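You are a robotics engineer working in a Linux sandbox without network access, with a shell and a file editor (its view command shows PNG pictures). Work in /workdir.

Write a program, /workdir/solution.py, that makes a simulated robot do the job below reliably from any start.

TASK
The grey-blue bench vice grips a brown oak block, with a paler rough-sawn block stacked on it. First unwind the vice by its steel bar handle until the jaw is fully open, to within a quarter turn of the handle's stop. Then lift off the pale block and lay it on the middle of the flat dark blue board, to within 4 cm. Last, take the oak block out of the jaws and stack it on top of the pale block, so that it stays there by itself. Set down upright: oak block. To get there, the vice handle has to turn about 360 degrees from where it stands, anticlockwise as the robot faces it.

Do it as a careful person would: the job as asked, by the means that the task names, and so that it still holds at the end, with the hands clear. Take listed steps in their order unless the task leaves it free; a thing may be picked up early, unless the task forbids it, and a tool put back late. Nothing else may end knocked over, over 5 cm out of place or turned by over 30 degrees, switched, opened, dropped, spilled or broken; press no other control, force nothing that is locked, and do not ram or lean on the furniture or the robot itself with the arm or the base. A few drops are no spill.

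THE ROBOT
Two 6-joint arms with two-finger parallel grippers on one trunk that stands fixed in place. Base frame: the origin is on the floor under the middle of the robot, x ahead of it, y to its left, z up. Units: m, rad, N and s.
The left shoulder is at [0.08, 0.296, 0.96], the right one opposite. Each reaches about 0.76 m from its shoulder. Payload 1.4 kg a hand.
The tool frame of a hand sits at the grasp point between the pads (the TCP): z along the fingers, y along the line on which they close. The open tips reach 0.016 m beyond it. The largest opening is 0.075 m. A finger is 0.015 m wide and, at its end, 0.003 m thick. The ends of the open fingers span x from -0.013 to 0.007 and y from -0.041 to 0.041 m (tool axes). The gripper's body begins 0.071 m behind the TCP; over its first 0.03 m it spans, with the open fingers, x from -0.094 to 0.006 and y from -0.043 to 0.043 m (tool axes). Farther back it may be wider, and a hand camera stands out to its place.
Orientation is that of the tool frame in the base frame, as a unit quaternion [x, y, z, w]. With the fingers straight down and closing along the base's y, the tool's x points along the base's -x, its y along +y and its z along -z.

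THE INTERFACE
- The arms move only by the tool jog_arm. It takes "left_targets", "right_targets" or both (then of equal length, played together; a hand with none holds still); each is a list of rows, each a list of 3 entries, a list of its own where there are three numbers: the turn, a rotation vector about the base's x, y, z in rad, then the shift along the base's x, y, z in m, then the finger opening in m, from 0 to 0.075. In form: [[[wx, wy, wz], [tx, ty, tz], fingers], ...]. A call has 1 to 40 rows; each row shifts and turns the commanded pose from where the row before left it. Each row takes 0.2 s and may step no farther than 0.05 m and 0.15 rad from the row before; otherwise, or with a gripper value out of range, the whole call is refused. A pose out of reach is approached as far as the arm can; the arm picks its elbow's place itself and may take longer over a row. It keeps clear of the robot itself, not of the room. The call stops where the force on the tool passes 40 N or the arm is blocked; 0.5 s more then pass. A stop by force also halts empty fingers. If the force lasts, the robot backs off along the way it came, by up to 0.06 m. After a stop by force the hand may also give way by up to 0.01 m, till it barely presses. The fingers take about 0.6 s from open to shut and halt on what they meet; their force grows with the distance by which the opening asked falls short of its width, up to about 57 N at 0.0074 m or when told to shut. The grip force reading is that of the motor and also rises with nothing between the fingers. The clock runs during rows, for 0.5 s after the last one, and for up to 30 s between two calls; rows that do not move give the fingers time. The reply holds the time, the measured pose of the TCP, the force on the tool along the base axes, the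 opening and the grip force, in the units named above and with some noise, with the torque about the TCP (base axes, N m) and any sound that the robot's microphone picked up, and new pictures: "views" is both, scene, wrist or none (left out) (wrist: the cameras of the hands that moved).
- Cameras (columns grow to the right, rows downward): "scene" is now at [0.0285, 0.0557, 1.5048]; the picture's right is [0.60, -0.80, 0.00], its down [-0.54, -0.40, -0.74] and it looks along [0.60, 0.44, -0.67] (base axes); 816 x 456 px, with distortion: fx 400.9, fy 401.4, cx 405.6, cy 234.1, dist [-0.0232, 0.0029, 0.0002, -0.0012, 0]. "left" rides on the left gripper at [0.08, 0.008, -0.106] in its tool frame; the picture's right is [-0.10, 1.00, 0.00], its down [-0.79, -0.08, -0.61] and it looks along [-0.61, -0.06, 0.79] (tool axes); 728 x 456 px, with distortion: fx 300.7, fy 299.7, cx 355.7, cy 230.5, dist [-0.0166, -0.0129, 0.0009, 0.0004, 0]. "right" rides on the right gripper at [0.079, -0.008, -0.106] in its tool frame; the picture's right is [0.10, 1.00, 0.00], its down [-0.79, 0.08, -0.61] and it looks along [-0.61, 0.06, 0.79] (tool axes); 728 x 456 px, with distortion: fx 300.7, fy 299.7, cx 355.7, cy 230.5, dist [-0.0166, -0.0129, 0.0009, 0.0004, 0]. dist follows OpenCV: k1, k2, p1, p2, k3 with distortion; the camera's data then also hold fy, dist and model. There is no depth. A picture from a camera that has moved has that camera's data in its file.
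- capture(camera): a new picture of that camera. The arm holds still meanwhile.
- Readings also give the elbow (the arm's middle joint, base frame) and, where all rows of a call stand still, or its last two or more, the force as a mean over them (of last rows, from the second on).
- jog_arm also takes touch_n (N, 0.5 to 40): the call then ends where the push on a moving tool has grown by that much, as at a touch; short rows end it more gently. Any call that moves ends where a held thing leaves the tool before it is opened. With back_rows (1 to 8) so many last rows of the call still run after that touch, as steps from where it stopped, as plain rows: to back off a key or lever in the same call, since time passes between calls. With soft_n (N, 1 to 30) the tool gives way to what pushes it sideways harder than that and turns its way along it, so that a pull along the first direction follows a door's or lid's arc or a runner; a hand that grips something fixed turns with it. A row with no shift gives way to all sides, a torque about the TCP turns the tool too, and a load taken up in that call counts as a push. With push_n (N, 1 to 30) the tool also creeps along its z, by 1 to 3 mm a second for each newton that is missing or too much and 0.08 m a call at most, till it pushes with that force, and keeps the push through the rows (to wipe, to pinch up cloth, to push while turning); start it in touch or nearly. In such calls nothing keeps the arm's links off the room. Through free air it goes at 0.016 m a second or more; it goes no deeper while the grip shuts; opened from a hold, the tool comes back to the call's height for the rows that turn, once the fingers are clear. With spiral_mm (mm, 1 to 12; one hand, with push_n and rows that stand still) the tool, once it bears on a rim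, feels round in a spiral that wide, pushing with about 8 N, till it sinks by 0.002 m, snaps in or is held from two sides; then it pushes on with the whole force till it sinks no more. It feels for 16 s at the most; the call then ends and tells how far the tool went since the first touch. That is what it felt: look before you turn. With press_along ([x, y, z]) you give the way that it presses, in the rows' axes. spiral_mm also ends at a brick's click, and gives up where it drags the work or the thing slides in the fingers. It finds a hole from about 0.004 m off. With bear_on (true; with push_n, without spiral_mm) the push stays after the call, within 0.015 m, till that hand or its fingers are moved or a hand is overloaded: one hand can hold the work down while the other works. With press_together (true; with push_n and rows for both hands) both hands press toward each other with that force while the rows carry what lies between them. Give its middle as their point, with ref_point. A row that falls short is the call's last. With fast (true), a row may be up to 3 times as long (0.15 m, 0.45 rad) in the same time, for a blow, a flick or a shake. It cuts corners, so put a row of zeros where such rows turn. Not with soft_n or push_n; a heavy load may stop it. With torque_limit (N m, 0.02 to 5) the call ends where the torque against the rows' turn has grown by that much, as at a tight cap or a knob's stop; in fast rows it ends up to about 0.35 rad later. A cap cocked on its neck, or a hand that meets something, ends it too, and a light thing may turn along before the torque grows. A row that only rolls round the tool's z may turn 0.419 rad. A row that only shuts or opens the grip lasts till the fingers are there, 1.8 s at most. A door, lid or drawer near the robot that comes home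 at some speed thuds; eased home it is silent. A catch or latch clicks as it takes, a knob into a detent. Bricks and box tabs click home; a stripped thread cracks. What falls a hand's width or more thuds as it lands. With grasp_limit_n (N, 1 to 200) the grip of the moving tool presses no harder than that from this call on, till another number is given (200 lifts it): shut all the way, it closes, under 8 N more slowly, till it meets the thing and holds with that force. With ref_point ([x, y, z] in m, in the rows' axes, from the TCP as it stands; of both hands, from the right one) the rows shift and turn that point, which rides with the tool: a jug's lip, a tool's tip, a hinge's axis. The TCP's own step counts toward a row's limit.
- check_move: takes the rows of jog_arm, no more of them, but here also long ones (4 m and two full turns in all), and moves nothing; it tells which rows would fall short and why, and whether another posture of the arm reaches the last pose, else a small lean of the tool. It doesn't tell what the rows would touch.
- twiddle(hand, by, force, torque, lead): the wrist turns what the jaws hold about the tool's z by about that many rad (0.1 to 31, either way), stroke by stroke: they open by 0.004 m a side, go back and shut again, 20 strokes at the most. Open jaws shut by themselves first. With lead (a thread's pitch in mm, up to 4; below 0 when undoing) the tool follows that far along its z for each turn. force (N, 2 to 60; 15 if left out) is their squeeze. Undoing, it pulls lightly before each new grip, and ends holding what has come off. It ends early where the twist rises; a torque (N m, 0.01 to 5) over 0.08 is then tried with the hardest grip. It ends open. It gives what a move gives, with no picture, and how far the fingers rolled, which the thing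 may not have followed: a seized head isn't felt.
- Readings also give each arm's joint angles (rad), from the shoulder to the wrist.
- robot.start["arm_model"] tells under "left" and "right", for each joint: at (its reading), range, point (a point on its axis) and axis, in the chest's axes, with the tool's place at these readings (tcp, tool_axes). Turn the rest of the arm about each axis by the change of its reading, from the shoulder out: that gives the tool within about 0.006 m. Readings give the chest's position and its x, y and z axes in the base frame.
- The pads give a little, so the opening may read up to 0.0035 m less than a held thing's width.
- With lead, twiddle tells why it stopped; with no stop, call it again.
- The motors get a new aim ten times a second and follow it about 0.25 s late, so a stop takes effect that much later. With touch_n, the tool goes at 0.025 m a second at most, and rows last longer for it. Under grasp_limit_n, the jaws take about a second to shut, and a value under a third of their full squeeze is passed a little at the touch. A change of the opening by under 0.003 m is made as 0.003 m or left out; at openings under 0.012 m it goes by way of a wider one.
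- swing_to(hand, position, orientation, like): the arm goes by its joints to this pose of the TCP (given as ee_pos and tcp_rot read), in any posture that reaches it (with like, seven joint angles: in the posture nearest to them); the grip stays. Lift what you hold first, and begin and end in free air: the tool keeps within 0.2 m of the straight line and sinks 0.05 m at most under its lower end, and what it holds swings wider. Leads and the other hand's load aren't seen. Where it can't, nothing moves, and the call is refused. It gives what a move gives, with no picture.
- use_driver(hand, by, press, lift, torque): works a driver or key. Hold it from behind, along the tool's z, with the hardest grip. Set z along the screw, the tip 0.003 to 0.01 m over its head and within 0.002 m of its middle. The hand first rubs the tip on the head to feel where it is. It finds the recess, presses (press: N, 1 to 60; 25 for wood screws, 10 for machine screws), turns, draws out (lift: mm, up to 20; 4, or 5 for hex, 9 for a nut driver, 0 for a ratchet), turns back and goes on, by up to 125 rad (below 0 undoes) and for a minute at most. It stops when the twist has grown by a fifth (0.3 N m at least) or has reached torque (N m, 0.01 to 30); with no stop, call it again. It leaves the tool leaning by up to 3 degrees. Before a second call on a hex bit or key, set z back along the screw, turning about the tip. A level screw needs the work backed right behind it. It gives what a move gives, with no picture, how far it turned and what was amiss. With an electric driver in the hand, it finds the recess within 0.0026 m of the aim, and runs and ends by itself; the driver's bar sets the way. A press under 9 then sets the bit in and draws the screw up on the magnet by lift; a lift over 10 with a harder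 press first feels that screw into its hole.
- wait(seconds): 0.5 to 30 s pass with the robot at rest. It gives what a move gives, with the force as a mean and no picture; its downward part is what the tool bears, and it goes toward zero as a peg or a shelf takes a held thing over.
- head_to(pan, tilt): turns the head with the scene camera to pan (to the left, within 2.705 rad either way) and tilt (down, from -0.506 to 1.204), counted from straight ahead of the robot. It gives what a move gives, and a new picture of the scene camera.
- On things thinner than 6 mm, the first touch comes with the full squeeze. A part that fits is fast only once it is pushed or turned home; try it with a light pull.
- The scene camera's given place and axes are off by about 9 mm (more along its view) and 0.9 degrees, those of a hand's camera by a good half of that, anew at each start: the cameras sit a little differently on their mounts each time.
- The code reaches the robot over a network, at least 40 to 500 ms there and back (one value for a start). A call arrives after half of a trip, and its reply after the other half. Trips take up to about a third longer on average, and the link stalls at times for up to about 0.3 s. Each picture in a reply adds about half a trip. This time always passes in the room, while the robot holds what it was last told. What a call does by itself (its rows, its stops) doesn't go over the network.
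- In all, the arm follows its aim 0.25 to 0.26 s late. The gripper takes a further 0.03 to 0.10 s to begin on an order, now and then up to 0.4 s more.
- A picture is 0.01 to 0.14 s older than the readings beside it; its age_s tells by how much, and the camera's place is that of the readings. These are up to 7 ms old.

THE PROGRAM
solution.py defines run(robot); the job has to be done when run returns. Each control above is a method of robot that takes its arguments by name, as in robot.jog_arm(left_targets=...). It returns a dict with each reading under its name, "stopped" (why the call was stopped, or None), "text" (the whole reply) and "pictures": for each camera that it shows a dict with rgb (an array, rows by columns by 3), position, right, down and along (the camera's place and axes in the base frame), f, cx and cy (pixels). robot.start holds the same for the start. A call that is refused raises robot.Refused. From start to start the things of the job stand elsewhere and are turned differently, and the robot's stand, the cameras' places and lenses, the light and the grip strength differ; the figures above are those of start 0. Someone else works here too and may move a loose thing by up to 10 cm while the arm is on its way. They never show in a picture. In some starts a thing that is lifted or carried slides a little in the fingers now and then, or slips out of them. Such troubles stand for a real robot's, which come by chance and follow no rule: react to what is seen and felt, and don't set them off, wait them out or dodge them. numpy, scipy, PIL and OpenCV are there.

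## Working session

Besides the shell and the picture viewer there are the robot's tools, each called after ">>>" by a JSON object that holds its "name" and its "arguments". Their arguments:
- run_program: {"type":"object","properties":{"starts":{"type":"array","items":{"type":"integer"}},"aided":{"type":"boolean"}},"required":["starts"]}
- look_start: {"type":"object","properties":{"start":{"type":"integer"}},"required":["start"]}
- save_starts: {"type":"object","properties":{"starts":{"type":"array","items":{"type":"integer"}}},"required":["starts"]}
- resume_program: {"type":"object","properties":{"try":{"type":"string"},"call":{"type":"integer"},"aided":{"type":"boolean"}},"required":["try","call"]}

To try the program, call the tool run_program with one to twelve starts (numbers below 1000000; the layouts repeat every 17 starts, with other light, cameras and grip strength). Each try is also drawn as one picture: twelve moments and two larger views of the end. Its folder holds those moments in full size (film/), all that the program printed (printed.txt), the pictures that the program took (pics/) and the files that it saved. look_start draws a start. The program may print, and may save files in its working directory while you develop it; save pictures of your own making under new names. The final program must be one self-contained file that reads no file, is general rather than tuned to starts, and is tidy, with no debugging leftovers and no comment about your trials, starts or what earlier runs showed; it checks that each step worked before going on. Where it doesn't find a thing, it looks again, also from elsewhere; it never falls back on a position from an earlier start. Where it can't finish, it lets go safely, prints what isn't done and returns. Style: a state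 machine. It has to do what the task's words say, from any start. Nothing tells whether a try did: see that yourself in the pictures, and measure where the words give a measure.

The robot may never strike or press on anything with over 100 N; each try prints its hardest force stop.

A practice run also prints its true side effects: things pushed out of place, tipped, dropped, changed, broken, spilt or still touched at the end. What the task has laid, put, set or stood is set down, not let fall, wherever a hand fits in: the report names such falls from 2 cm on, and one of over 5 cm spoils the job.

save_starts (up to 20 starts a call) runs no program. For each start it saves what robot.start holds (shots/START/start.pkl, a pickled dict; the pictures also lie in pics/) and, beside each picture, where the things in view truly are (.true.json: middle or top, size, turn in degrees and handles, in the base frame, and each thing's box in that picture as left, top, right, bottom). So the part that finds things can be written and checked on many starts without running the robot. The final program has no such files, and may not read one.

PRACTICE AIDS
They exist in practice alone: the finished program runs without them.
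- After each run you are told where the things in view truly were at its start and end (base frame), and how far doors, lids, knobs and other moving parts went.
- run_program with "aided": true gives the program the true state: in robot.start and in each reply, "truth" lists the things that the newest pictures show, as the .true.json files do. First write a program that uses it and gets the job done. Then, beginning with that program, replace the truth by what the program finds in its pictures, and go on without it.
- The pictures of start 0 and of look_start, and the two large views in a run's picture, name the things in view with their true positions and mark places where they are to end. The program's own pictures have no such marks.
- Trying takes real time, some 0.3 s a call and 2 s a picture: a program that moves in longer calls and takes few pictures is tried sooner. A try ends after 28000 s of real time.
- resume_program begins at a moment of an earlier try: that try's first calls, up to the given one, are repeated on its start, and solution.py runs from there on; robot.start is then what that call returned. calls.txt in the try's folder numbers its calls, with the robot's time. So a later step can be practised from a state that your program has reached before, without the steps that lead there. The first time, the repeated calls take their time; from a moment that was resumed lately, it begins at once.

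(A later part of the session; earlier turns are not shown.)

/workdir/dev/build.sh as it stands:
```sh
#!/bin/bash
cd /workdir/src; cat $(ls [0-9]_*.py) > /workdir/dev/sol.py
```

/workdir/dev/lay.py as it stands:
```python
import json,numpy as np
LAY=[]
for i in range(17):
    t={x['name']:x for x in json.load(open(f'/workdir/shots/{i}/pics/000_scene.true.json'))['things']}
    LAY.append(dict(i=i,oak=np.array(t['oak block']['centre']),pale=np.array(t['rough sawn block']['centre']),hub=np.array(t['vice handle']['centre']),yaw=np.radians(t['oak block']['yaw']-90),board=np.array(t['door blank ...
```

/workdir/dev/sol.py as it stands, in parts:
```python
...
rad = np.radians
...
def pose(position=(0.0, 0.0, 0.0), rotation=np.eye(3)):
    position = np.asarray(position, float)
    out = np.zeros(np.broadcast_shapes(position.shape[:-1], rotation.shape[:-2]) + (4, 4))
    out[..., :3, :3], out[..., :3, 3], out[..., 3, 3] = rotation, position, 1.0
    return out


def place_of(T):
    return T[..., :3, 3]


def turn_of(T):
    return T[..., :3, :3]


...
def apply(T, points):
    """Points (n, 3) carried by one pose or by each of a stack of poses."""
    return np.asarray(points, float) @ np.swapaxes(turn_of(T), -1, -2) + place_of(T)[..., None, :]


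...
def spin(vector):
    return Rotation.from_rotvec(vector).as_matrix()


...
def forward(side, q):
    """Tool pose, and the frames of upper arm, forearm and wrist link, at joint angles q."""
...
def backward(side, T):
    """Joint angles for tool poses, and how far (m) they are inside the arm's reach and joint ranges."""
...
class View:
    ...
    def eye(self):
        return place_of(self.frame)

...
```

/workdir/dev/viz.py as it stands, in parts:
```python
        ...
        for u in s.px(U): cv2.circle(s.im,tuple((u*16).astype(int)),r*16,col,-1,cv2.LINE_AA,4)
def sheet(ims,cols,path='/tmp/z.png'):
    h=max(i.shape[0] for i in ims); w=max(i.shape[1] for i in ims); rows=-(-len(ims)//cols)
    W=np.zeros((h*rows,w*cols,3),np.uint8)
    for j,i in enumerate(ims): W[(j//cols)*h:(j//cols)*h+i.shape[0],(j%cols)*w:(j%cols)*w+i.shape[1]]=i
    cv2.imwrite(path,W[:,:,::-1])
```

View /workdir/start0/pics/000_scene.png

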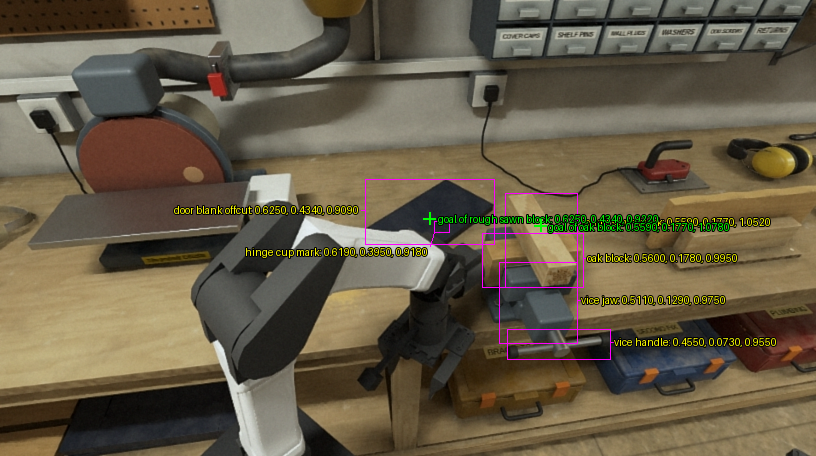

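```bash
cd /workdir; ls runs/004_start0 runs/004_start0/pics runs/003_start0/pics | head -120; cat shots/0/pics/000_scene.true.json; cat dev/dims.py
```

```text
runs/003_start0/pics:
000_left.json
000_left.png
000_right.json
000_right.png
000_scene.json
000_scene.png
003_scene.json
003_scene.png
005_right.json
005_right.png
005_scene.json
005_scene.png
006_right.json
006_right.png
006_scene.json
006_scene.png
007_right.json
007_right.png
007_scene.json
007_scene.png
009_scene.json
009_scene.png
012_scene.json
012_scene.png
017_scene.json
017_scene.png
026_scene.json
026_scene.png
029_scene.json
029_scene.png
034_scene.json
034_scene.png
045_scene.json
045_scene.png
049_scene.json
049_scene.png

runs/004_start0:
calls.txt
film
film.png
log.pkl
pics
printed.txt
solution.py

runs/004_start0/pics:
057_right.json
057_right.png
057_scene.json
057_scene.png
063_right.json
063_right.png
063_scene.json
063_scene.png
065_scene.json
065_scene.png
068_scene.json
068_scene.png
070_scene.json
070_scene.png
072_scene.json
072_scene.png
080_scene.json
080_scene.png
082_scene.json
082_scene.png
085_left.json
085_left.png
085_scene.json
085_scene.png
095_left.json
095_left.png
095_scene.json
095_scene.png
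096_scene.json
096_scene.png
098_scene.json
098_scene.png
101_scene.json
101_scene.png
103_scene.json
103_scene.png
106_scene.json
106_scene.png
108_scene.json
108_scene.png
110_scene.json
110_scene.png
113_left.json
113_left.png
113_scene.json
113_scene.png
123_left.json
123_left.png
123_scene.json
123_scene.png
124_scene.json
124_scene.png
126_scene.json
126_scene.png
128_scene.json
128_scene.png
130_scene.json
130_scene.png
133_scene.json
133_scene.png
135_scene.json
135_scene.png
137_scene.json
137_scene.png
{"time_s": 0.0, "things": [{"name": "vice handle", "centre": [0.455, 0.073, 0.955], "handles": [[0.488, 0.037, 0.955]], "moves": "turns", "axis": [0.71, 0.71, 0.0], "pivot": [0.469, 0.087, 0.955], "now": 360.2, "shut_open": [0.0, 2000.0], "box": [507, 329, 610, 359]}, {"name": "rough sawn block", "centre": [0.559, 0.177, 1.052], "size": [0.045, 0.18, 0.045], "yaw": 135.0, "tilt": 0, "foot_top_z": [1.03, 1.075], "box": [505, 193, 577, 287]}, {"name": "door blank offcut", "centre": [0.625, 0.434, 0.909], "size": [0.3, 0.15, 0.019], "yaw": 172.0, "tilt": 0, "foot_top_z": [0.9, 0.919], "box": [365, 179, 494, 244]}, {"name": "oak block", "centre": [0.56, 0.178, 0.995], "size": [0.16, 0.045, 0.07], "yaw": 135.0, "tilt": 0, "foot_top_z": [0.96, 1.03], "box": [482, 233, 583, 287]}, {"name": "vice jaw", "centre": [0.511, 0.129, 0.975], "moves": "slides", "axis": [0.71, 0.71, 0.0], "now": 0.009, "shut_open": [0.0, 0.05], "box": [499, 262, 577, 343]}, {"name": "hinge cup mark", "centre": [0.619, 0.395, 0.918], "moves": "slides", "axis": [0.0, 0.0, -1.0], "now": 0.0, "shut_open": [0.0, 0.012], "box": [434, 221, 449, 232]}]}import sys,time,json; sys.path.insert(0,'/workdir/dev')
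from viz import Canvas,sheet,pickle
from lay import LAY
from sol import *
P=dict(p0=-.06,p1=.125,pw=.07,ph=.015,f0=.0225,f1=.075,fw=.06,fh=.11,j0=-.058,j1=-.0225,jw=.06,jl=.05,jh=.11,n0=-.125,n1=-.06,nw=.03,nl=.025,nh=.085,h0=-.012,hr=.013,br=.006,c0=.068,c1=.082,cr=.009,bo=.148,pu=-.001,be=-.085,bt=.04,bev=.005,sh=.055)
def model(P,bench=True):
    hub=pose((-P['bo'],0,P['sh'])); bar=hub@flat((0,0,0),np.pi/2); b=P['bev']
    S=[box((P['p0'],P['p1']),(-P['pw'],P['pw']),(0,P['ph']),'blue',b*.8),box((P['f0'],P['f1']),(-P['fw'],P['fw']),(.015,P['fh']),'blue',b),
    box((P['j0'],P['j1']),(-P['jw'],P['jw']),(P['jl'],P['jh']),'blue',b),box((P['n0'],P['n1']),(-P['nw'],P['nw']),(P['nl'],P['nh']),'blue',b),
    rod(hub,P['h0'],P['bo']+P['n0']+.01,P['hr'],'steel'),rod(bar,-P['c0']-.005,P['c0']+.005,P['br'],'steel'),rod(bar,-P['c1'],-P['c0'],P['cr'],'black'),rod(bar,P['c0'],P['c1'],P['cr'],'black'),
    OAK.moved(OAK_SEAT),PALE.moved(shifted(PALE_SEAT,[P['pu'],0,0]))]
    return S
def bench(P): return box((P['be'],.3),(-.35,.35),(-P['bt'],0),'wood')
def tool_of(r,h): return pose(r[h+'_ee_pos'],Rotation.from_quat(r[h+'_tcp_rot']).as_matrix())
def screens(r,own=None):
    S=[]
    for h in ARM_BASE:
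        T=tool_of(r,h)
        if h==own: S+=finger_planes(T,r[h+'_width'],.004)+[GRIPPER_BOXES[0].moved(T).planes(.003)]
        else: S+=finger_planes(T,r[h+'_width'],.012)+[s.planes(.012) for s in arm_solids(h,T)]
    return S
D=[]
for i in range(20):
    s=pickle.load(open(f'/workdir/shots/{i}/start.pkl','rb')); c=s['pictures']['scene']; L=LAY[i%17]
    v=View(c,screens(s)); D.append([c,v,flat(np.r_[L['oak'][:2],.9],L['yaw']),v.eye,[.012]*3+[.02]*3,1])
for f,tags in(('003_start0',('pre2','in','shut')),('002_start0',('v1','v2','v4'))):
  for t,r in pickle.load(open(f'/workdir/runs/{f}/log.pkl','rb')):
    if t in tags and 'right' in r['pictures']:
        c=r['pictures']['right']; D.append([c,View(c,screens(r,'right')),D[0][2].copy(),np.array(r['right_ee_pos']),[.008]*3+[.06]*3,2])
for d in D: d.append(d[2].copy())
def refit(first):
    for k,d in enumerate(D):
        f=fit(d[1],moved(model(P),d[2]),d[3],d[4],others=[bench(P).moved(d[2])],blurs=((8,4,2) if k>=20 else (4,2,1)) if first else ()); d[2]=f.motion@d[2]
        if k>=20 or first: print(k,round(f.found,2),f.edges,round(f.score,2),end=' | ')
    print()
def sc(P,idx):
    tot=0
    for c,v,V,_,_,w,_ in D:
        S=moved(model(P)+[bench(P)],V); T=Template(v,[S[i] for i in idx],[s for i,s in enumerate(S) if i not in idx],spacing=3)
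        if not len(T.points): continue
        sl=v.layer(1)[0].reshape(v.size[1],v.size[0],4); u=v.pixels(T.points).astype(np.float32)
        g=cv2.remap(sl,u[None],None,cv2.INTER_LINEAR)[0]; e=np.linalg.norm(g[:,:2]*T.across[:,:1]+g[:,2:]*T.across[:,1:],axis=1)
        tot+=w*(e/(e+.1)-.2).sum()
    return tot
own={'p0':[0],'p1':[0],'pw':[0],'ph':[0],'f1':[1],'fw':[1],'fh':[1],'j0':[2],'j1':[2],'jw':[2],'jl':[2],'jh':[2],'n0':[3],'n1':[3],'nw':[3],'nl':[3],'nh':[3],'h0':[4],'hr':[4],'br':[5],'c0':[6,7],'c1':[6,7],'cr':[6,7],'bo':[4,5,6,7],'sh':[4,5,6,7],'pu':[9],'be':[10],'bt':[10]}
refit(True)
for it,steps in enumerate(([-.008,-.006,-.004,-.002,0,.002,.004,.006,.008],[-.003,-.002,-.001,0,.001,.002,.003],[-.001,-.0005,0,.0005,.001])):
    for k,idx in own.items():
        st=np.array(steps)*(.25 if k in('hr','br','cr') else .5 if k in('bo','pu','sh','h0','c0','c1') else 1)
        P[k]+=st[np.argmax([sc({**P,k:P[k]+s},idx) for s in st])]
    refit(False); print({k:round(float(v),4) for k,v in P.items()})
ims=[]
for k in (4,13,20,22,23,24):
    c,v,V=D[k][:3]; T=Template(v,moved(model(P)+[bench(P)],V),spacing=3 if k<20 else 5)
    m=v.pixels(apply(V,[[-.04,0,.08]]))[0]; r=c['f']*.17/np.linalg.norm(place_of(V)-v.eye)*1.1
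    C=Canvas(c,(m[0]-r,m[1]-r,m[0]+r,m[1]+r),280/r) if k<20 else Canvas(c,(150,0,570,420),560/420)
    C.dots(v.pixels(T.points),(0,255,0),1); ims.append(C.im)
sheet(ims,3)
np.set_printoptions(precision=1,suppress=True)
for d in D[20:]:
    M=d[6]@inverse(d[2]); print('tcp true-read mm',(apply(M,[d[3]])[0]-d[3])*1000,'deg',np.degrees(spin_between(pose(),M)))
```

```bash
cd /workdir; cat > /tmp/s.py <<'E'
import sys,cv2,numpy as np
fs=sys.argv[3:]; cols=int(sys.argv[1]); k=float(sys.argv[2])
ims=[cv2.resize(cv2.imread(f),None,fx=k,fy=k,interpolation=cv2.INTER_AREA) for f in fs]
for f,i in zip(fs,ims): cv2.putText(i,'/'.join(f.split('/')[-3::2]),(3,12),0,.4,(0,255,255),1)
h=max(i.shape[0] for i in ims); w=max(i.shape[1] for i in ims); rows=-(-len(ims)//cols)
W=np.zeros((h*rows,w*cols,3),np.uint8)
for j,i in enumerate(ims): W[(j//cols)*h:(j//cols)*h+i.shape[0],(j%cols)*w:(j%cols)*w+i.shape[1]]=i
cv2.imwrite('/tmp/z.png',W)
E
cp /tmp/s.py dev/sheet.py; P=runs/004_start0/pics; python3 dev/sheet.py 2 1 $P/057_right.png $P/063_right.png $P/085_left.png $P/095_left.png $P/113_left.png $P/123_left.png
```

```text
(no output)
```

View /tmp/z.png

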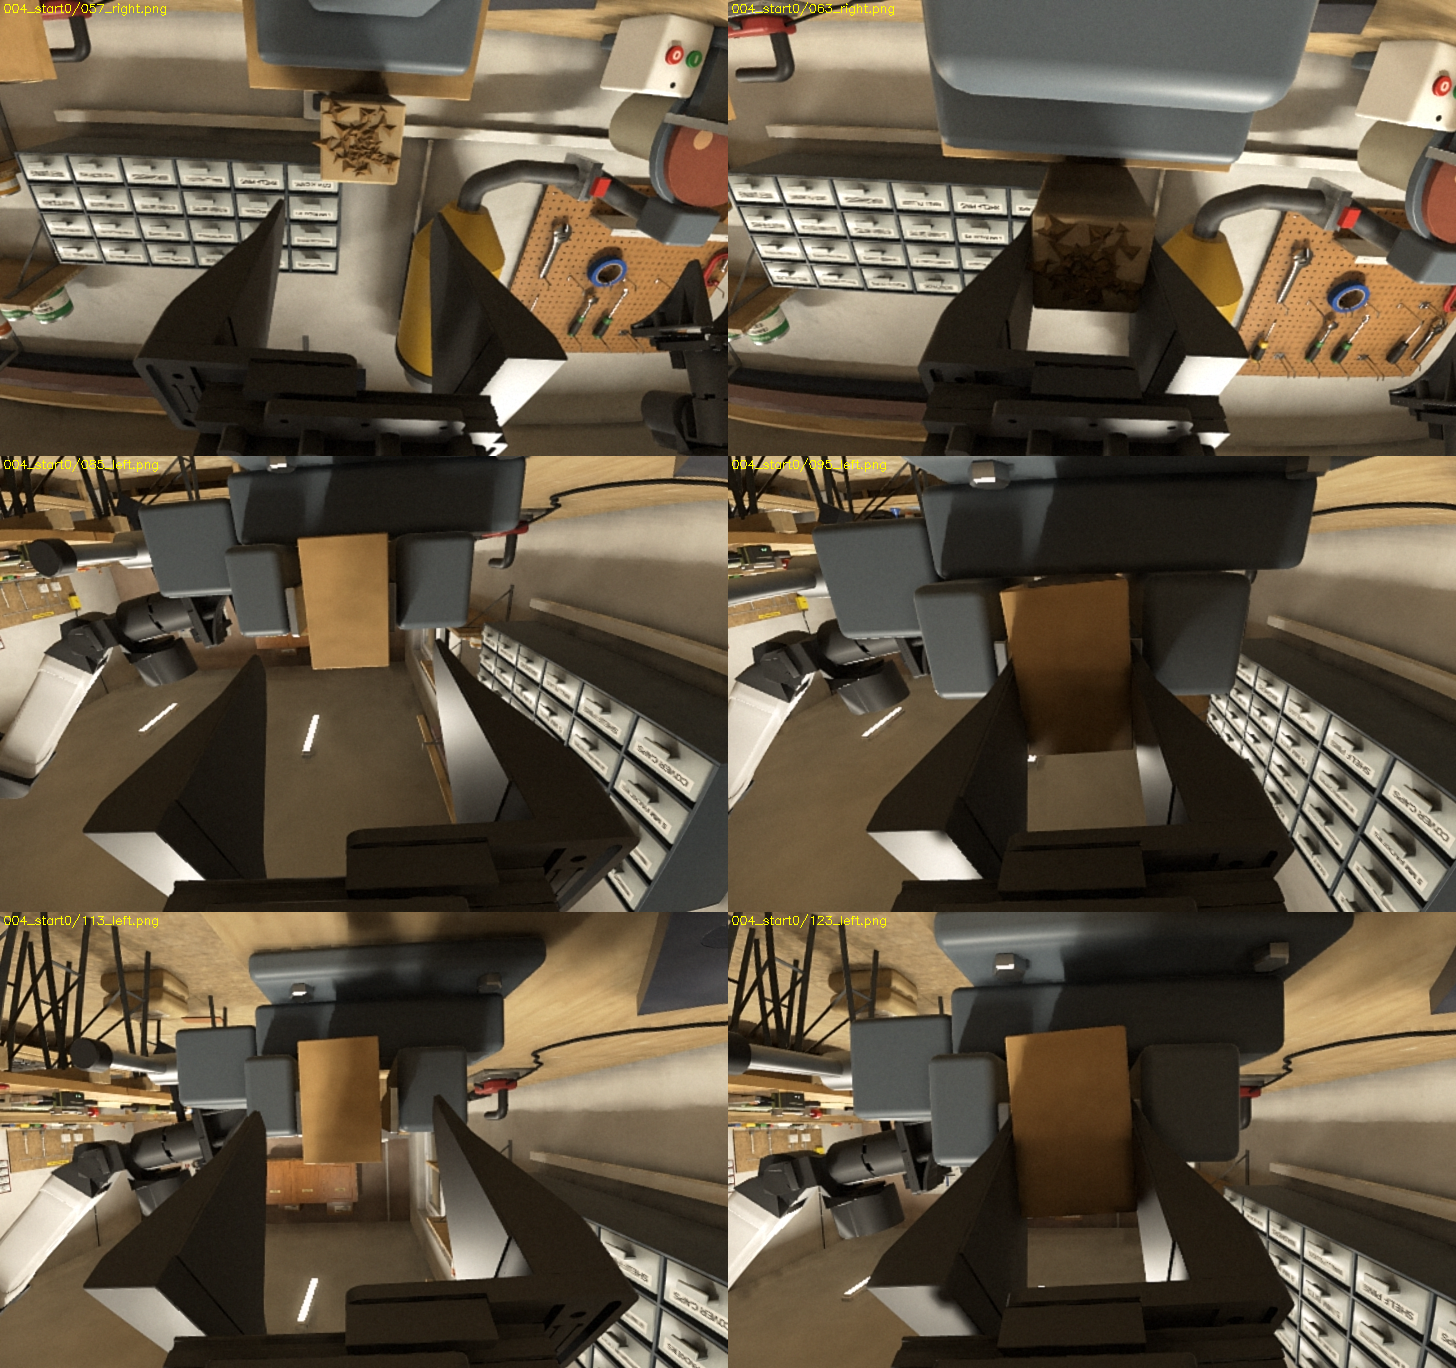

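```bash
cd /workdir; cat runs/004_start0/printed.txt | cut -c1-230 | head -150; head -c 1500 runs/004_start0/calls.txt; tail -5 runs/004_start0/calls.txt | cut -c1-400
```

```text
away       t=79.5 right p=[0.4066 0.027  1.0067] err=[ 0.8132  2.3132 -1.    ] rerr=[ 0.4 -0.4 -0.2] F=[3.9, 3.2, -2.1] M=[0.07, -0.16, -0.03] w=0.075 g=0.2 stop=None
   target (np.float64(0.139946901174556), np.float64(1.2933804784255643))
pre        t=82.9 right p=[0.4665 0.0824 1.0847] err=[-0.1619 -2.2619 -2.3   ] rerr=[0.8 0.4 0.4] F=[0.3, -0.3, -1.1] M=[0.13, -0.01, 0.04] w=0.075 g=0.1 stop=None
in         t=85.3 right p=[0.5144 0.1302 1.0555] err=[-1.7594 -3.9594 -1.5   ] rerr=[0.6 0.7 0.4] F=[-4.3, -5.1, -0.5] M=[-0.01, 0.06, 0.0] w=0.075 g=0.1 stop=None
settle     t=86.2 right p=[0.5181 0.1353 1.0598] err=[ 0.1812 -2.8188  1.3   ] rerr=[1.  0.1 0.3] F=[-7.7, -7.4, -1.7] M=[0.1, -0.06, 0.06] w=0.075 g=0.0 stop=None
settle     t=87.2 right p=[0.5178 0.1352 1.0596] err=[ 1.8219 -1.7781  3.9   ] rerr=[1.  0.1 0.3] F=[0.3, 0.4, 1.5] M=[-0.01, 0.05, 0.05] w=0.075 g=0.0 stop=None
settle     t=88.2 right p=[0.5166 0.1338 1.0529] err=[ 2.2625 -2.1375 -0.2   ] rerr=[0.6 0.5 0.3] F=[1.5, 1.8, 1.1] M=[-0.03, 0.07, 0.06] w=0.075 g=0.1 stop=None
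shut       t=89.9 right p=[0.5167 0.1339 1.0531] err=[ 2.3625 -2.0375  0.    ] rerr=[0.5 0.2 0. ] F=[2.8, 1.2, 2.1] M=[-0.12, 0.11, 0.0] w=0.0449 g=56.3 stop=None
lift       t=91.8 right p=[0.5162 0.1315 1.0593] err=[  0.0406  -2.6594 -27.7   ] rerr=[-1.7  2.6 -0.2] F=[-3.2, -3.2, -5.8] M=[0.05, -0.06, 0.01] w=0.0449 g=56.9 stop=None
       rough sawn block {'centre': [0.557, 0.176, 1.054], 'yaw': 134.0, 'tilt': 3, 'foot_top_z': [1.026, 1.082]}
       rough sawn block {'centre': [0.557, 0.176, 1.054], 'yaw': 134.0, 'tilt': 4, 'foot_top_z': [1.026, 1.083]}
carry      t=103.5 right p=[0.6494 0.0267 1.0647] err=[ -2.5239  -2.8076 -22.3   ] rerr=[-1.3  3.6 -0.5] F=[-13.2, -6.2, -5.6] M=[0.01, -0.01, -0.04] w=0.0449 g=56.5 stop=None
       rough sawn block {'centre': [0.692, 0.07, 1.06], 'yaw': 133.0, 'tilt': 4, 'foot_top_z': [1.031, 1.089]}
down       t=106.2 right p=[0.6469 0.0259 0.9349] err=[ -5.0239  -3.6076 -17.1   ] rerr=[-1.3  3.8 -0.6] F=[0.5, 0.8, 1.0] M=[-0.14, 0.18, -0.06] w=0.0449 g=56.4 stop=None
       rough sawn block {'centre': [0.689, 0.069, 0.93], 'yaw': 133.0, 'tilt': 5, 'foot_top_z': [0.9, 0.96]}
down       t=108.7 right p=[0.6496 0.0265 0.9312] err=[ -2.3239  -3.0076 -10.8   ] rerr=[-0.9  2.8 -0.5] F=[-0.7, -0.9, 1.6] M=[-0.05, 0.21, -0.07] w=0.0447 g=57.1 stop=None
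down       t=110.5 right p=[0.65   0.027  0.9289] err=[-1.9239 -2.5076 -7.1   ] rerr=[-0.5  2.2 -0.5] F=[0.5, 0.0, 1.3] M=[-0.07, 0.12, -0.06] w=0.0447 g=56.6 stop=None
down       t=112.3 right p=[0.6513 0.0275 0.9269] err=[-0.6239 -2.0076 -3.1   ] rerr=[-0.3  1.5 -0.4] F=[-0.4, 0.5, 1.3] M=[-0.03, 0.13, -0.05] w=0.0447 g=56.8 stop=None
down       t=114.1 right p=[0.6519 0.0283 0.9251] err=[-0.0239 -1.2076  1.1   ] rerr=[ 0.   1.  -0.5] F=[0.7, 0.7, 1.5] M=[-0.02, 0.09, -0.02] w=0.0447 g=57.0 stop=None
down       t=115.8 right p=[0.6528 0.0284 0.9229] err=[ 0.8761 -1.1076  4.9   ] rerr=[ 0.3  0.4 -0.3] F=[0.6, 1.3, 1.5] M=[0.01, 0.07, -0.07] w=0.0447 g=56.3 stop=None
down       t=117.7 right p=[0.6534 0.0289 0.9223] err=[ 1.4761 -0.6076 10.3   ] rerr=[ 0.5 -0.2 -0.3] F=[-1.4, -0.5, 2.3] M=[-0.26, 0.29, -0.1] w=0.0447 g=56.5 stop=None
       rough sawn block {'centre': [0.696, 0.073, 0.923], 'yaw': 134.0, 'tilt': 1, 'foot_top_z': [0.9, 0.947]}
open       t=119.7 right p=[0.6536 0.0291 0.9229] err=[ 1.6761 -0.4076 10.9   ] rerr=[ 0.5 -0.3 -0.4] F=[0.0, -0.3, 0.0] M=[-0.02, -0.01, 0.01] w=0.0747 g=0.0 stop=None
       rough sawn block {'centre': [0.695, 0.073, 0.922], 'yaw': 134.0, 'tilt': 0, 'foot_top_z': [0.9, 0.945]}
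out        t=121.8 right p=[ 0.5833 -0.04    0.9589] err=[ 2.0868  1.2031 -8.1   ] rerr=[ 0.4  1.  -0.2] F=[3.4, 2.5, -2.4] M=[0.02, -0.02, -0.05] w=0.0747 g=0.1 stop=None
   target (np.float64(0.17370555005581045), np.float64(0.5357120211069542))
pre0       t=125.5 left p=[0.4593 0.2795 1.1059] err=[-1.7051  2.5051  5.9   ] rerr=[-0.2 -0.5  0.8] F=[-0.2, 1.9, 3.8] M=[-0.01, 0.15, 0.06] w=0.075 g=0.0 stop=None
pre        t=127.1 left p=[0.4673 0.2714 1.0168] err=[-0.7761  1.4761  6.8   ] rerr=[-0.3 -0.9  0.1] F=[0.0, 1.6, 3.6] M=[-0.04, 0.09, -0.03] w=0.075 g=0.0 stop=None
in         t=128.8 left p=[0.4919 0.2441 1.0005] err=[-4.4604  2.4604  0.5   ] rerr=[-0.4  0.1  0.1] F=[-4.7, 0.7, -1.0] M=[0.0, 0.0, -0.08] w=0.075 g=0.0 stop=None
settle     t=129.8 left p=[0.4966 0.2413 0.9994] err=[-4.2208  2.1208 -0.1   ] rerr=[-0.4  0.1  0. ] F=[-4.8, 0.8, -0.5] M=[-0.03, 0.01, -0.04] w=0.075 g=0.0 stop=None
touch      t=131.4 left p=[0.4996 0.2373 0.9998] err=[-4.0492  0.9492  0.3   ] rerr=[-0.4  0.1  0.1] F=[-3.8, 0.3, -0.3] M=[0.01, 0.08, 0.0] w=0.075 g=0.0 stop=None
touch      t=133.0 left p=[0.5023 0.2351 0.9996] err=[-4.1776  1.5776  0.1   ] rerr=[-0.4  0.1  0. ] F=[-5.5, 0.1, -0.2] M=[-0.02, 0.02, -0.07] w=0.075 g=0.0 stop=None
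touch      t=134.6 left p=[0.5052 0.2314 0.999 ] err=[-4.1061  0.7061 -0.5   ] rerr=[-0.4  0.1  0. ] F=[-3.9, 1.1, 0.2] M=[-0.02, 0.04, -0.04] w=0.075 g=0.0 stop=None
touch      t=136.2 left p=[0.5066 0.23   0.9991] err=[-5.5345  2.1345 -0.4   ] rerr=[-0.6  0.2  0.1] F=[-6.0, 1.9, 0.6] M=[0.02, -0.11, -0.17] w=0.075 g=0.1 stop=None
touch      t=137.8 left p=[0.5068 0.2297 0.9988] err=[-8.1629  4.6629 -0.7   ] rerr=[-0.5  0.6 -0. ] F=[-9.9, 3.7, 0.5] M=[-0.03, -0.16, -0.27] w=0.075 g=0.2 stop=None
back       t=139.2 left p=[0.5065 0.2303 0.9991] err=[-4.2203  1.0203 -0.4   ] rerr=[-0.5  0.5 -0.1] F=[-2.9, 1.0, 1.0] M=[-0.01, -0.01, -0.08] w=0.075 g=0.0 stop=None
shut       t=141.0 left p=[0.506  0.2295 0.9996] err=[-4.7203  0.2203  0.1   ] rerr=[-0.7  0.5 -0.3] F=[-3.8, 1.9, 0.5] M=[0.11, 0.08, -0.04] w=0.0449 g=56.7 stop=None
       oak block {'centre': [0.558, 0.177, 0.997], 'yaw': 134.0, 'tilt': 3, 'foot_top_z': [0.96, 1.033]}
lift       t=143.3 left p=[0.5041 0.2298 1.0061] err=[ -6.6203   0.5203 -23.4   ] rerr=[-0.7  3.7  0.4] F=[-0.1, 0.1, -5.5] M=[0.15, -0.07, -0.12] w=0.0449 g=56.4 stop=None
       oak block {'centre': [0.557, 0.177, 0.998], 'yaw': 135.0, 'tilt': 6, 'foot_top_z': [0.958, 1.038]}
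       oak block {'centre': [0.557, 0.177, 0.999], 'yaw': 135.0, 'tilt': 6, 'foot_top_z': [0.958, 1.039]}
lift       t=154.5 left p=[0.5047 0.2319 1.0461] err=[ -6.0203   2.6203 -33.4   ] rerr=[-0.4  6.   1.3] F=[0.0, 0.1, -7.8] M=[0.22, 0.02, -0.06] w=0.0449 g=57.3 stop=None
       oak block {'centre': [0.558, 0.18, 1.035], 'yaw': 136.0, 'tilt': 8, 'foot_top_z': [0.993, 1.078]}
shake      t=155.9 left p=[0.4868 0.2523 1.056 ] err=[ -2.7071   1.8071 -23.5   ] rerr=[-0.6  5.   1.8] F=[6.4, 0.2, -1.4] M=[0.22, 0.1, 0.1] w=0.0449 g=56.6 stop=None
shake      t=156.9 left p=[0.5003 0.2328 1.0496] err=[-10.4203   3.5203 -29.9   ] rerr=[-0.5  5.9  1.5] F=[-7.5, -0.4, -6.4] M=[0.17, 0.22, -0.07] w=0.0449 g=56.6 stop=None
       oak block {'centre': [0.551, 0.182, 1.03], 'yaw': 135.0, 'tilt': 14, 'foot_top_z': [0.976, 1.083]}
down       t=160.0 left p=[0.5068 0.2306 1.0105] err=[-3.9203  1.3203 15.    ] rerr=[-0.7 -1.7 -0.4] F=[-6.5, 2.6, 5.5] M=[0.1, -0.04, 0.21] w=0.0449 g=56.8 stop=None
       oak block {'centre': [0.558, 0.178, 1.0], 'yaw': 134.0, 'tilt': 6, 'foot_top_z': [0.956, 1.044]}
open       t=162.5 left p=[0.5    0.2265 1.0119] err=[-10.7203  -2.7797  16.4   ] rerr=[-1.8 -0.7 -2.5] F=[-3.4, 0.9, 1.1] M=[0.09, -0.08, 0.15] w=0.0744 g=0.0 stop=None
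       oak block {'centre': [0.554, 0.179, 0.995], 'yaw': 138.0, 'tilt': 0, 'foot_top_z': [0.96, 1.03]}
out        t=164.4 left p=[0.4634 0.2751 1.0332] err=[ 2.3949 -1.8949  3.2   ] rerr=[-0.2 -0.6  0.1] F=[3.8, -0.1, -0.4] M=[0.03, -0.1, 0.04] w=0.0748 g=0.1 stop=None
   target (np.float64(0.09714479604697918), np.float64(0.6336658443572969))
pre0       t=165.8 left p=[0.4604 0.2773 1.102 ] err=[-0.6051  0.3051  2.    ] rerr=[-1.  -0.7  0.2] F=[-2.7, -0.5, -3.6] M=[-0.06, -0.07, -0.02] w=0.0748 g=0.1 stop=None
pre        t=167.4 left p=[0.4674 0.2704 1.0132] err=[-0.6761  0.4761  3.2   ] rerr=[-0.7 -0.7  0.1] F=[3.1, 1.7, 1.9] M=[-0.03, 0.08, -0.02] w=0.0748 g=0.0 stop=None
in         t=169.1 left p=[0.492  0.2418 1.0001] err=[-4.3604  0.1604  0.1   ] rerr=[-0.6 -0.2  0.1] F=[-7.0, -0.3, -2.3] M=[-0.02, 0.05, -0.07] w=0.0748 g=0.1 stop=None
settle     t=170.1 left p=[0.4965 0.2417 1.0002] err=[-4.2208  0.2208  0.3   ] rerr=[-0.7 -0.3  0. ] F=[-3.8, 0.3, -0.7] M=[-0.03, 0.03, -0.08] w=0.0748 g=0.0 stop=None
touch      t=171.7 left p=[0.4989 0.2393 1.0006] err=[-4.6492  0.6492  0.7   ] rerr=[-0.6 -0.2  0.1] F=[-3.9, 1.0, -0.6] M=[-0.07, 0.03, -0.07] w=0.0748 g=0.1 stop=None
touch      t=173.3 left p=[0.5023 0.2369 1.0016] err=[-4.0776  1.0776  1.7   ] rerr=[-0.7 -0.4  0.1] F=[-4.7, 0.0, -0.6] M=[-0.01, 0.0, -0.06] w=0.0748 g=0.0 stop=None
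touch      t=174.9 left p=[0.5045 0.2338 1.0004] err=[-4.7061  0.8061  0.5   ] rerr=[-0.6 -0.1  0.1] F=[-4.4, 0.2, -1.7] M=[0.0, 0.04, -0.04] w=0.0748 g=0.1 stop=None
touch      t=176.5 left p=[0.5074 0.2311 1.0015] err=[-4.6345  0.9345  1.6   ] rerr=[-0.7 -0.2  0. ] F=[-5.5, 0.8, -2.2] M=[0.01, -0.15, -0.09] w=0.0748 g=0.3 stop=None
touch      t=178.1 left p=[0.5075 0.2307 1.0011] err=[-7.3629  3.3629  1.2   ] rerr=[-0.7  0.4  0.3] F=[-6.8, 1.8, -1.2] M=[-0.09, -0.13, -0.2] w=0.0748 g=0.5 stop=None
back       t=179.5 left p=[0.5072 0.2316 1.0014] err=[-3.4203  0.0203  1.5   ] rerr=[-0.8  0.3  0.3] F=[1.6, 1.1, 1.9] M=[-0.03, 0.12, -0.04] w=0.0748 g=0.2 stop=None
shut       t=181.2 left p=[0.5067 0.2296 1.0023] err=[-3.9203 -1.9797  2.4   ] rerr=[-0.9  0.1 -0.3] F=[1.8, 1.0, 2.8] M=[0.03, 0.12, -0.05] w=0.0449 g=56.4 stop=None
       oak block {'centre': [0.556, 0.18, 0.996], 'yaw': 135.0, 'tilt': 3, 'foot_top_z': [0.96, 1.033]}
lift       t=183.6 left p=[0.498  0.2337 1.0109] err=[-12.6203   2.1203 -19.    ] rerr=[0.2 4.1 0.8] F=[-5.7, 0.2, -6.1] M=[0.12, 0.03, -0.04] w=0.0449 g=57.1 stop=None
       oak block {'centre': [0.547, 0.184, 1.0], 'yaw': 136.0, 'tilt': 6, 'foot_top_z': [0.958, 1.041]}
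       oak block {'centre': [0.548, 0.185, 1.0], 'yaw': 136.0, 'tilt': 6, 'foot_top_z': [0.958, 1.041]}
lift       t=194.7 left p=[0.499  0.2348 1.0606] err=[-11.6203   3.2203 -19.3   ] rerr=[0.5 4.2 1. ] F=[-7.3, -2.2, -8.3] M=[0.14, 0.05, -0.05] w=0.0449 g=57.1 stop=None
       oak block {'centre': [0.548, 0.185, 1.049], 'yaw': 136.0, 'tilt': 6, 'foot_top_z': [1.007, 1.091]}
shake      t=196.2 left p=[0.4824 0.2556 1.0575] err=[ -7.0071   2.8071 -22.4   ] rerr=[0.7 4.9 1.5] F=[7.6, 0.2, 0.4] M=[0.23, 0.13, 0.08] w=0.0449 g=57.1 stop=None
shake      t=197.2 left p=[0.4963 0.2353 1.0588] err=[-14.3203   3.7203 -21.1   ] rerr=[0.6 4.8 1.2] F=[-7.5, -0.5, -7.0] M=[0.12, 0.19, -0.1] w=0.0449 g=57.5 stop=None
       oak block {'centre': [0.545, 0.187, 1.047], 'yaw': 136.0, 'tilt': 7, 'foot_top_z': [1.004, 1.09]}
down       t=200.2 left p=[0.5075 0.2312 1.0018] err=[-3.1203 -0.3797  5.9   ] rerr=[-0.6  0.2 -0.3] F=[3.0, 1.7, 4.8] M=[0.14, 0.0, 0.05] w=0.0449 g=57.1 stop=None
       oak block {'centre': [0.556, 0.18, 0.996], 'yaw': 135.0, 'tilt': 3, 'foot_top_z': [0.96, 1.033]}
open       t=201.8 left p=[0.513  0.2366 1.0027] err=[2.3797 5.0203 6.8   ] rerr=[ 0.2 -1.5  0.9] F=[-2.4, 0.5, -0.1] M=[0.0, -0.03, 0.05] w=0.0747 g=0.0 stop=None
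       oak block {'centre': [0.556, 0.179, 0.995], 'yaw': 135.0, 'tilt': 0, 'foot_top_z': [0.96, 1.03]}
out        t=203.6 left p=[0.4636 0.2763 1.0315] err=[ 2.5949 -0.6949  1.5   ] rerr=[-0.3 -0.4  0.2] F=[6.7, 0.2, 2.3] M=[0.07, -0.06, 0.14] w=0.0748 g=0.0 stop=None
1 1.7 s jog_arm
2 4.5 s jog_arm
3 6.1 s head_to
4 9.3 s jog_arm
5 11.5 s jog_arm
6 13.8 s jog_arm
7 15.5 s jog_arm
8 18.0 s jog_arm
9 18.3 s capture
10 20.7 s jog_arm
11 22.9 s jog_arm
12 23.2 s capture
13 25.5 s jog_arm
14 27.7 s jog_arm
15 29.9 s jog_arm
16 30.4 s capture
17 31.9 s jog_arm
18 33.3 s jog_arm
19 38.7 s jog_arm
20 40.5 s jog_arm
21 41.9 s jog_arm
22 44.1 s jog_arm
23 44.4 s capture
24 46.7 s jog_arm
25 48.9 s jog_arm
26 49.2 s capture
27 51.5 s jog_arm
28 53.7 s jog_arm
29 56.0 s jog_arm
30 56.4 s capture
31 58.4 s jog_arm
32 59.8 s jog_arm
33 65.2 s jog_arm
34 67.0 s jog_arm
35 68.7 s jog_arm
36 70.3 s jog_arm
37 72.0 s jog_arm
38 73.6 s jog_arm
39 73.9 s capture
40 75.3 s jog_arm
41 76.7 s jog_arm
42 78.3 s jog_arm
43 79.5 s jog_arm
44 82.9 s jog_arm
45 85.3 s jog_arm
46 86.2 s jog_arm
47 87.2 s jog_arm
48 88.2 s jog_arm
49 89.9 s jog_arm
50 91.8 s jog_arm
51 92.1 s capture
52 101.1 s wait
53 101.4 s capture
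54 103.5 s jog_arm
55 103.8 s capture
56 106.2 s jog_arm
57 106.5 s capture
58 108.7 s jog_arm
59 110.5 s jog_arm
60 112.3 s jog_arm
61 114.1 s jog_arm
62 115.8 s jog_arm
63 117.7 s jog_arm
64 117.9 s capture
65 119.7 s jog_arm
66 120.0 s capture
67 121.8 s jog_arm
68 125.5 s jog_arm
69 127.1 s jog_arm
70 128.8 s jog_arm
71 129.8 s jog_arm
72 131.4 s jog_arm
73 133.0 s jog_arm
74 134.6 s jog_arm
75 136.2 s jog_arm
76 137.8 s jog_arm
77 139.2 s jog_arm
78 141.0 s jog_arm
79 141.6 s capture
80 143.3 s jog_arm
81 143.7 s capture
82 152.6 s wait
83 152.9 s c115 200.2 s jog_arm
116 200.5 s capture
117 201.8 s jog_arm
118 202.1 s capture
119 203.6 s jog_arm
```

```bash
cd /workdir; bash dev/build.sh; cat > /tmp/id.py <<'E'
import sys,re,pickle; sys.path.insert(0,'/workdir/dev')
from sol import *
np.set_printoptions(precision=3,suppress=True,linewidth=200)
log=pickle.load(open('/workdir/runs/004_start0/log.pkl','rb'))
lines=[l for l in open('/workdir/runs/004_start0/printed.txt') if ' err=' in l]
moves=[(t,r) for t,r in log if t not in('cap','')]
print(len(lines),len(moves))
for l,(t,r) in zip(lines,moves):
    h=l.split()[2]
    e=np.array(re.search(r' err=\[(.*?)\]',l)[1].split(),float)/1000; re_=rad(np.array(re.search(r'rerr=\[(.*?)\]',l)[1].split(),float))
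    T=pose(r[h+'_ee_pos'],Rotation.from_quat(r[h+'_tcp_rot']).as_matrix())
    C=pose(place_of(T)-e,spin(-re_)@turn_of(T))
    q=backward(h,T)[0]; qc=backward(h,C)[0]
    com=np.array([0,0,.065]); J=[(apply(forward(h,q+1e-4*np.eye(6)[j])[0],[com])[0,2]-apply(T,[com])[0,2])/1e-4 for j in range(6)]
    print(f'{t:7s}',h[0],r[h+'_width'],'dq mrad',((q-qc)*1000).round(0),'J',np.array(J).round(2))
for t,r in log:
    for x in r.get('truth',[]):
        if x['name']=='rough sawn block': print(t,r['time_s'],x['centre'],x['yaw'],x['tilt'],r.get('left_ee_pos'),r.get('right_ee_pos'))
print(log[1][1]['text']); print(log[1][1].keys())
E
python3 /tmp/id.py
```

```text
54 54
away    r 0.075 dq mrad [  6.  18.  -4. -24.  10.   2.] J [ 0.   -0.51 -0.44 -0.29  0.    0.04]
pre     r 0.075 dq mrad [ -9.  -5.  20. -20. -19.  12.] J [-0.   -0.6  -0.54 -0.29 -0.    0.  ]
in      r 0.075 dq mrad [ -8. -14.  26. -11. -18.  13.] J [ 0.   -0.67 -0.54 -0.29 -0.    0.  ]
settle  r 0.075 dq mrad [ -8. -10.  20. -21. -16.  11.] J [ 0.   -0.68 -0.54 -0.29 -0.    0.  ]
settle  r 0.075 dq mrad [ -9.  -4.   1.  -8. -17.  11.] J [ 0.   -0.68 -0.54 -0.29 -0.    0.  ]
settle  r 0.075 dq mrad [-10.   1.   0.  -3. -18.  11.] J [ 0.   -0.67 -0.54 -0.29 -0.    0.  ]
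shut    r 0.0449 dq mrad [-8.  1.  2. -7. -9.  7.] J [ 0.   -0.67 -0.54 -0.29 -0.    0.  ]
lift    r 0.0449 dq mrad [-5. 19. 33.  1. -3.  9.] J [ 0.   -0.67 -0.54 -0.29 -0.    0.  ]
carry   r 0.0449 dq mrad [-1.  9. 18. 37.  6.  7.] J [ 0.   -0.71 -0.52 -0.27 -0.02  0.  ]
down    r 0.0449 dq mrad [-0.  3.  5. 58.  8.  9.] J [ 0.   -0.71 -0.51 -0.27 -0.02  0.  ]
down    r 0.0447 dq mrad [-2.  3. -5. 50.  6.  8.] J [ 0.   -0.71 -0.51 -0.27 -0.02  0.  ]
down    r 0.0447 dq mrad [-2. -1. -2. 37.  5. 10.] J [ 0.   -0.71 -0.51 -0.28 -0.02  0.  ]
down    r 0.0447 dq mrad [-2. -2. -5. 31.  4.  7.] J [ 0.   -0.71 -0.51 -0.28 -0.02  0.  ]
down    r 0.0447 dq mrad [-1. -6. -6. 25.  7.  9.] J [-0.   -0.71 -0.51 -0.28 -0.02  0.  ]
down    r 0.0447 dq mrad [-2. -8. -7. 16.  2.  9.] J [ 0.   -0.72 -0.51 -0.28 -0.01  0.  ]
down    r 0.0447 dq mrad [ -2. -15.  -7.  13.   2.   8.] J [ 0.   -0.72 -0.51 -0.28 -0.01  0.  ]
open    r 0.0747 dq mrad [ -1. -16.  -8.  13.   5.   7.] J [ 0.   -0.72 -0.51 -0.28 -0.01  0.  ]
out     r 0.0747 dq mrad [ 0. 24. -8. -7.  1. 14.] J [ 0.   -0.62 -0.48 -0.27 -0.02  0.  ]
pre0    l 0.075 dq mrad [  8. -16.   1.  -5.  -3. -15.] J [ 0.   -0.39 -0.42 -0.17  0.09  0.  ]
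pre     l 0.075 dq mrad [  7. -14.   1.  -8.   9. -10.] J [ 0.   -0.4  -0.41 -0.18  0.08  0.  ]
in      l 0.075 dq mrad [ 11. -15.  16.  -2.  11.  -4.] J [ 0.   -0.44 -0.42 -0.19  0.07 -0.  ]
settle  l 0.075 dq mrad [ 10. -12.  16.  -4.  12.  -3.] J [ 0.   -0.44 -0.42 -0.19  0.07 -0.  ]
touch   l 0.075 dq mrad [  5. -14.  17.  -6.   6.  -7.] J [-0.   -0.45 -0.42 -0.2   0.07 -0.  ]
touch   l 0.075 dq mrad [  8. -13.  17.  -5.  10.  -5.] J [-0.   -0.45 -0.43 -0.2   0.07 -0.  ]
touch   l 0.075 dq mrad [  5. -12.  19.  -9.   7.  -6.] J [-0.   -0.45 -0.43 -0.2   0.06 -0.  ]
touch   l 0.075 dq mrad [ 10. -16.  24. -10.  11.  -9.] J [-0.   -0.46 -0.43 -0.2   0.06 -0.  ]
touch   l 0.075 dq mrad [ 18. -23.  26.   9.  19.  -0.] J [ 0.   -0.46 -0.43 -0.2   0.07 -0.  ]
back    l 0.075 dq mrad [  7. -10.  12.   4.  11.  -6.] J [ 0.   -0.46 -0.43 -0.2   0.07 -0.  ]
shut    l 0.0449 dq mrad [  6. -11.  13.   2.  15.  -9.] J [ 0.   -0.45 -0.43 -0.2   0.07 -0.  ]
lift    l 0.0449 dq mrad [  3.  20.  38.   0.  -1. -10.] J [ 0.   -0.45 -0.43 -0.19  0.07 -0.  ]
lift    l 0.0449 dq mrad [  2.  26.  40.  32. -20.  -8.] J [ 0.   -0.45 -0.44 -0.19  0.08 -0.  ]
shake   l 0.0449 dq mrad [ -2.  21.  22.  30. -32. -18.] J [ 0.   -0.43 -0.43 -0.18  0.08 -0.  ]
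shake   l 0.0449 dq mrad [  6.   6.  50.  40. -19. -11.] J [ 0.   -0.45 -0.44 -0.19  0.08 -0.  ]
down    l 0.0449 dq mrad [ 11. -37.   6.  -6.  22. -12.] J [ 0.   -0.46 -0.43 -0.2   0.06  0.  ]
open    l 0.0744 dq mrad [ 15. -43.   3.  22.  66. -12.] J [ 0.   -0.45 -0.42 -0.19  0.07 -0.  ]
out     l 0.0748 dq mrad [ -7.  -0.  -0. -23.  -5. -17.] J [-0.   -0.39 -0.41 -0.17  0.08  0.  ]
pre0    l 0.0748 dq mrad [  8. -13.  18. -23.  18. -12.] J [ 0.   -0.4  -0.39 -0.14  0.1  -0.  ]
pre     l 0.0748 dq mrad [  7. -11.  10. -13.  14.  -7.] J [ 0.   -0.41 -0.4  -0.15  0.1   0.  ]
in      l 0.0748 dq mrad [  5. -19.  27. -15.  10.  -7.] J [ 0.   -0.44 -0.41 -0.16  0.09 -0.  ]
settle  l 0.0748 dq mrad [  6. -19.  28. -17.  13.  -6.] J [ 0.   -0.45 -0.41 -0.16  0.09 -0.  ]
touch   l 0.0748 dq mrad [  6. -20.  26. -13.  11.  -6.] J [-0.   -0.45 -0.41 -0.16  0.09 -0.  ]
touch   l 0.0748 dq mrad [  8. -21.  26. -15.  13.  -6.] J [ 0.   -0.46 -0.41 -0.16  0.09 -0.  ]
touch   l 0.0748 dq mrad [  6. -19.  26. -11.  10.  -5.] J [ 0.   -0.46 -0.41 -0.16  0.09 -0.  ]
touch   l 0.0748 dq mrad [  7. -20.  24. -10.  14.  -4.] J [ 0.   -0.46 -0.42 -0.17  0.09 -0.  ]
touch   l 0.0748 dq mrad [ 13. -25.  26.   4.  14.  -4.] J [ 0.   -0.46 -0.41 -0.16  0.09 -0.  ]
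back    l 0.0748 dq mrad [  4. -12.  12.  -2.   9. -13.] J [ 0.   -0.46 -0.41 -0.16  0.09 -0.  ]
shut    l 0.0449 dq mrad [  2. -13.  11.  -0.  16.  -8.] J [ 0.   -0.46 -0.41 -0.16  0.09 -0.  ]
lift    l 0.0449 dq mrad [  2.   0.  40.  28. -12.  -6.] J [ 0.   -0.45 -0.4  -0.15  0.09 -0.  ]
lift    l 0.0449 dq mrad [  2.  -3.  43.  31. -18.  -5.] J [ 0.   -0.45 -0.4  -0.15  0.09 -0.  ]
shake   l 0.0449 dq mrad [ -3.  20.  24.  34. -34. -12.] J [ 0.   -0.43 -0.39 -0.14  0.09 -0.  ]
shake   l 0.0449 dq mrad [  2.  -7.  50.  37. -22.  -6.] J [ 0.   -0.45 -0.4  -0.15  0.09 -0.  ]
down    l 0.0449 dq mrad [  4. -11.  -9.  23.  14.  -1.] J [ 0.   -0.46 -0.41 -0.16  0.09 -0.  ]
open    l 0.0747 dq mrad [  9. -16.   5. -17.  -7.  -3.] J [ 0.   -0.47 -0.42 -0.17  0.08  0.  ]
out     l 0.0748 dq mrad [ -2.   2.  -2. -13.   2. -11.] J [ 0.   -0.41 -0.4  -0.14  0.1   0.  ]
away 79.5 [0.559, 0.177, 1.052] 135.0 0 [0.2506, 0.4997, 1.1984] [0.4066, 0.027, 1.0067]
pre 82.9 [0.559, 0.177, 1.052] 135.0 0 [0.2505, 0.4997, 1.1985] [0.4665, 0.0824, 1.0847]
in 85.3 [0.559, 0.177, 1.052] 135.0 0 [0.2505, 0.4997, 1.1985] [0.5144, 0.1302, 1.0555]
settle 86.2 [0.559, 0.177, 1.052] 135.0 0 [0.2505, 0.4997, 1.1985] [0.5181, 0.1353, 1.0598]
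settle 87.2 [0.559, 0.177, 1.052] 135.0 0 [0.2505, 0.4997, 1.1985] [0.5178, 0.1352, 1.0596]
settle 88.2 [0.559, 0.177, 1.052] 135.0 0 [0.2505, 0.4997, 1.1985] [0.5166, 0.1338, 1.0529]
shut 89.9 [0.559, 0.177, 1.053] 134.0 1 [0.2505, 0.4997, 1.1985] [0.5167, 0.1339, 1.0531]
lift 91.8 [0.557, 0.176, 1.054] 134.0 3 [0.2505, 0.4997, 1.1985] [0.5162, 0.1315, 1.0593]Traceback (most recent call last):
  File "/tmp/id.py", line 18, in <module>
    if x['name']=='rough sawn block': print(t,r['time_s'],x['centre'],x['yaw'],x['tilt'],r.get('left_ee_pos'),r.get('right_ee_pos'))
                                              ~^^^^^^^^^^
KeyError: 'time_s'
```

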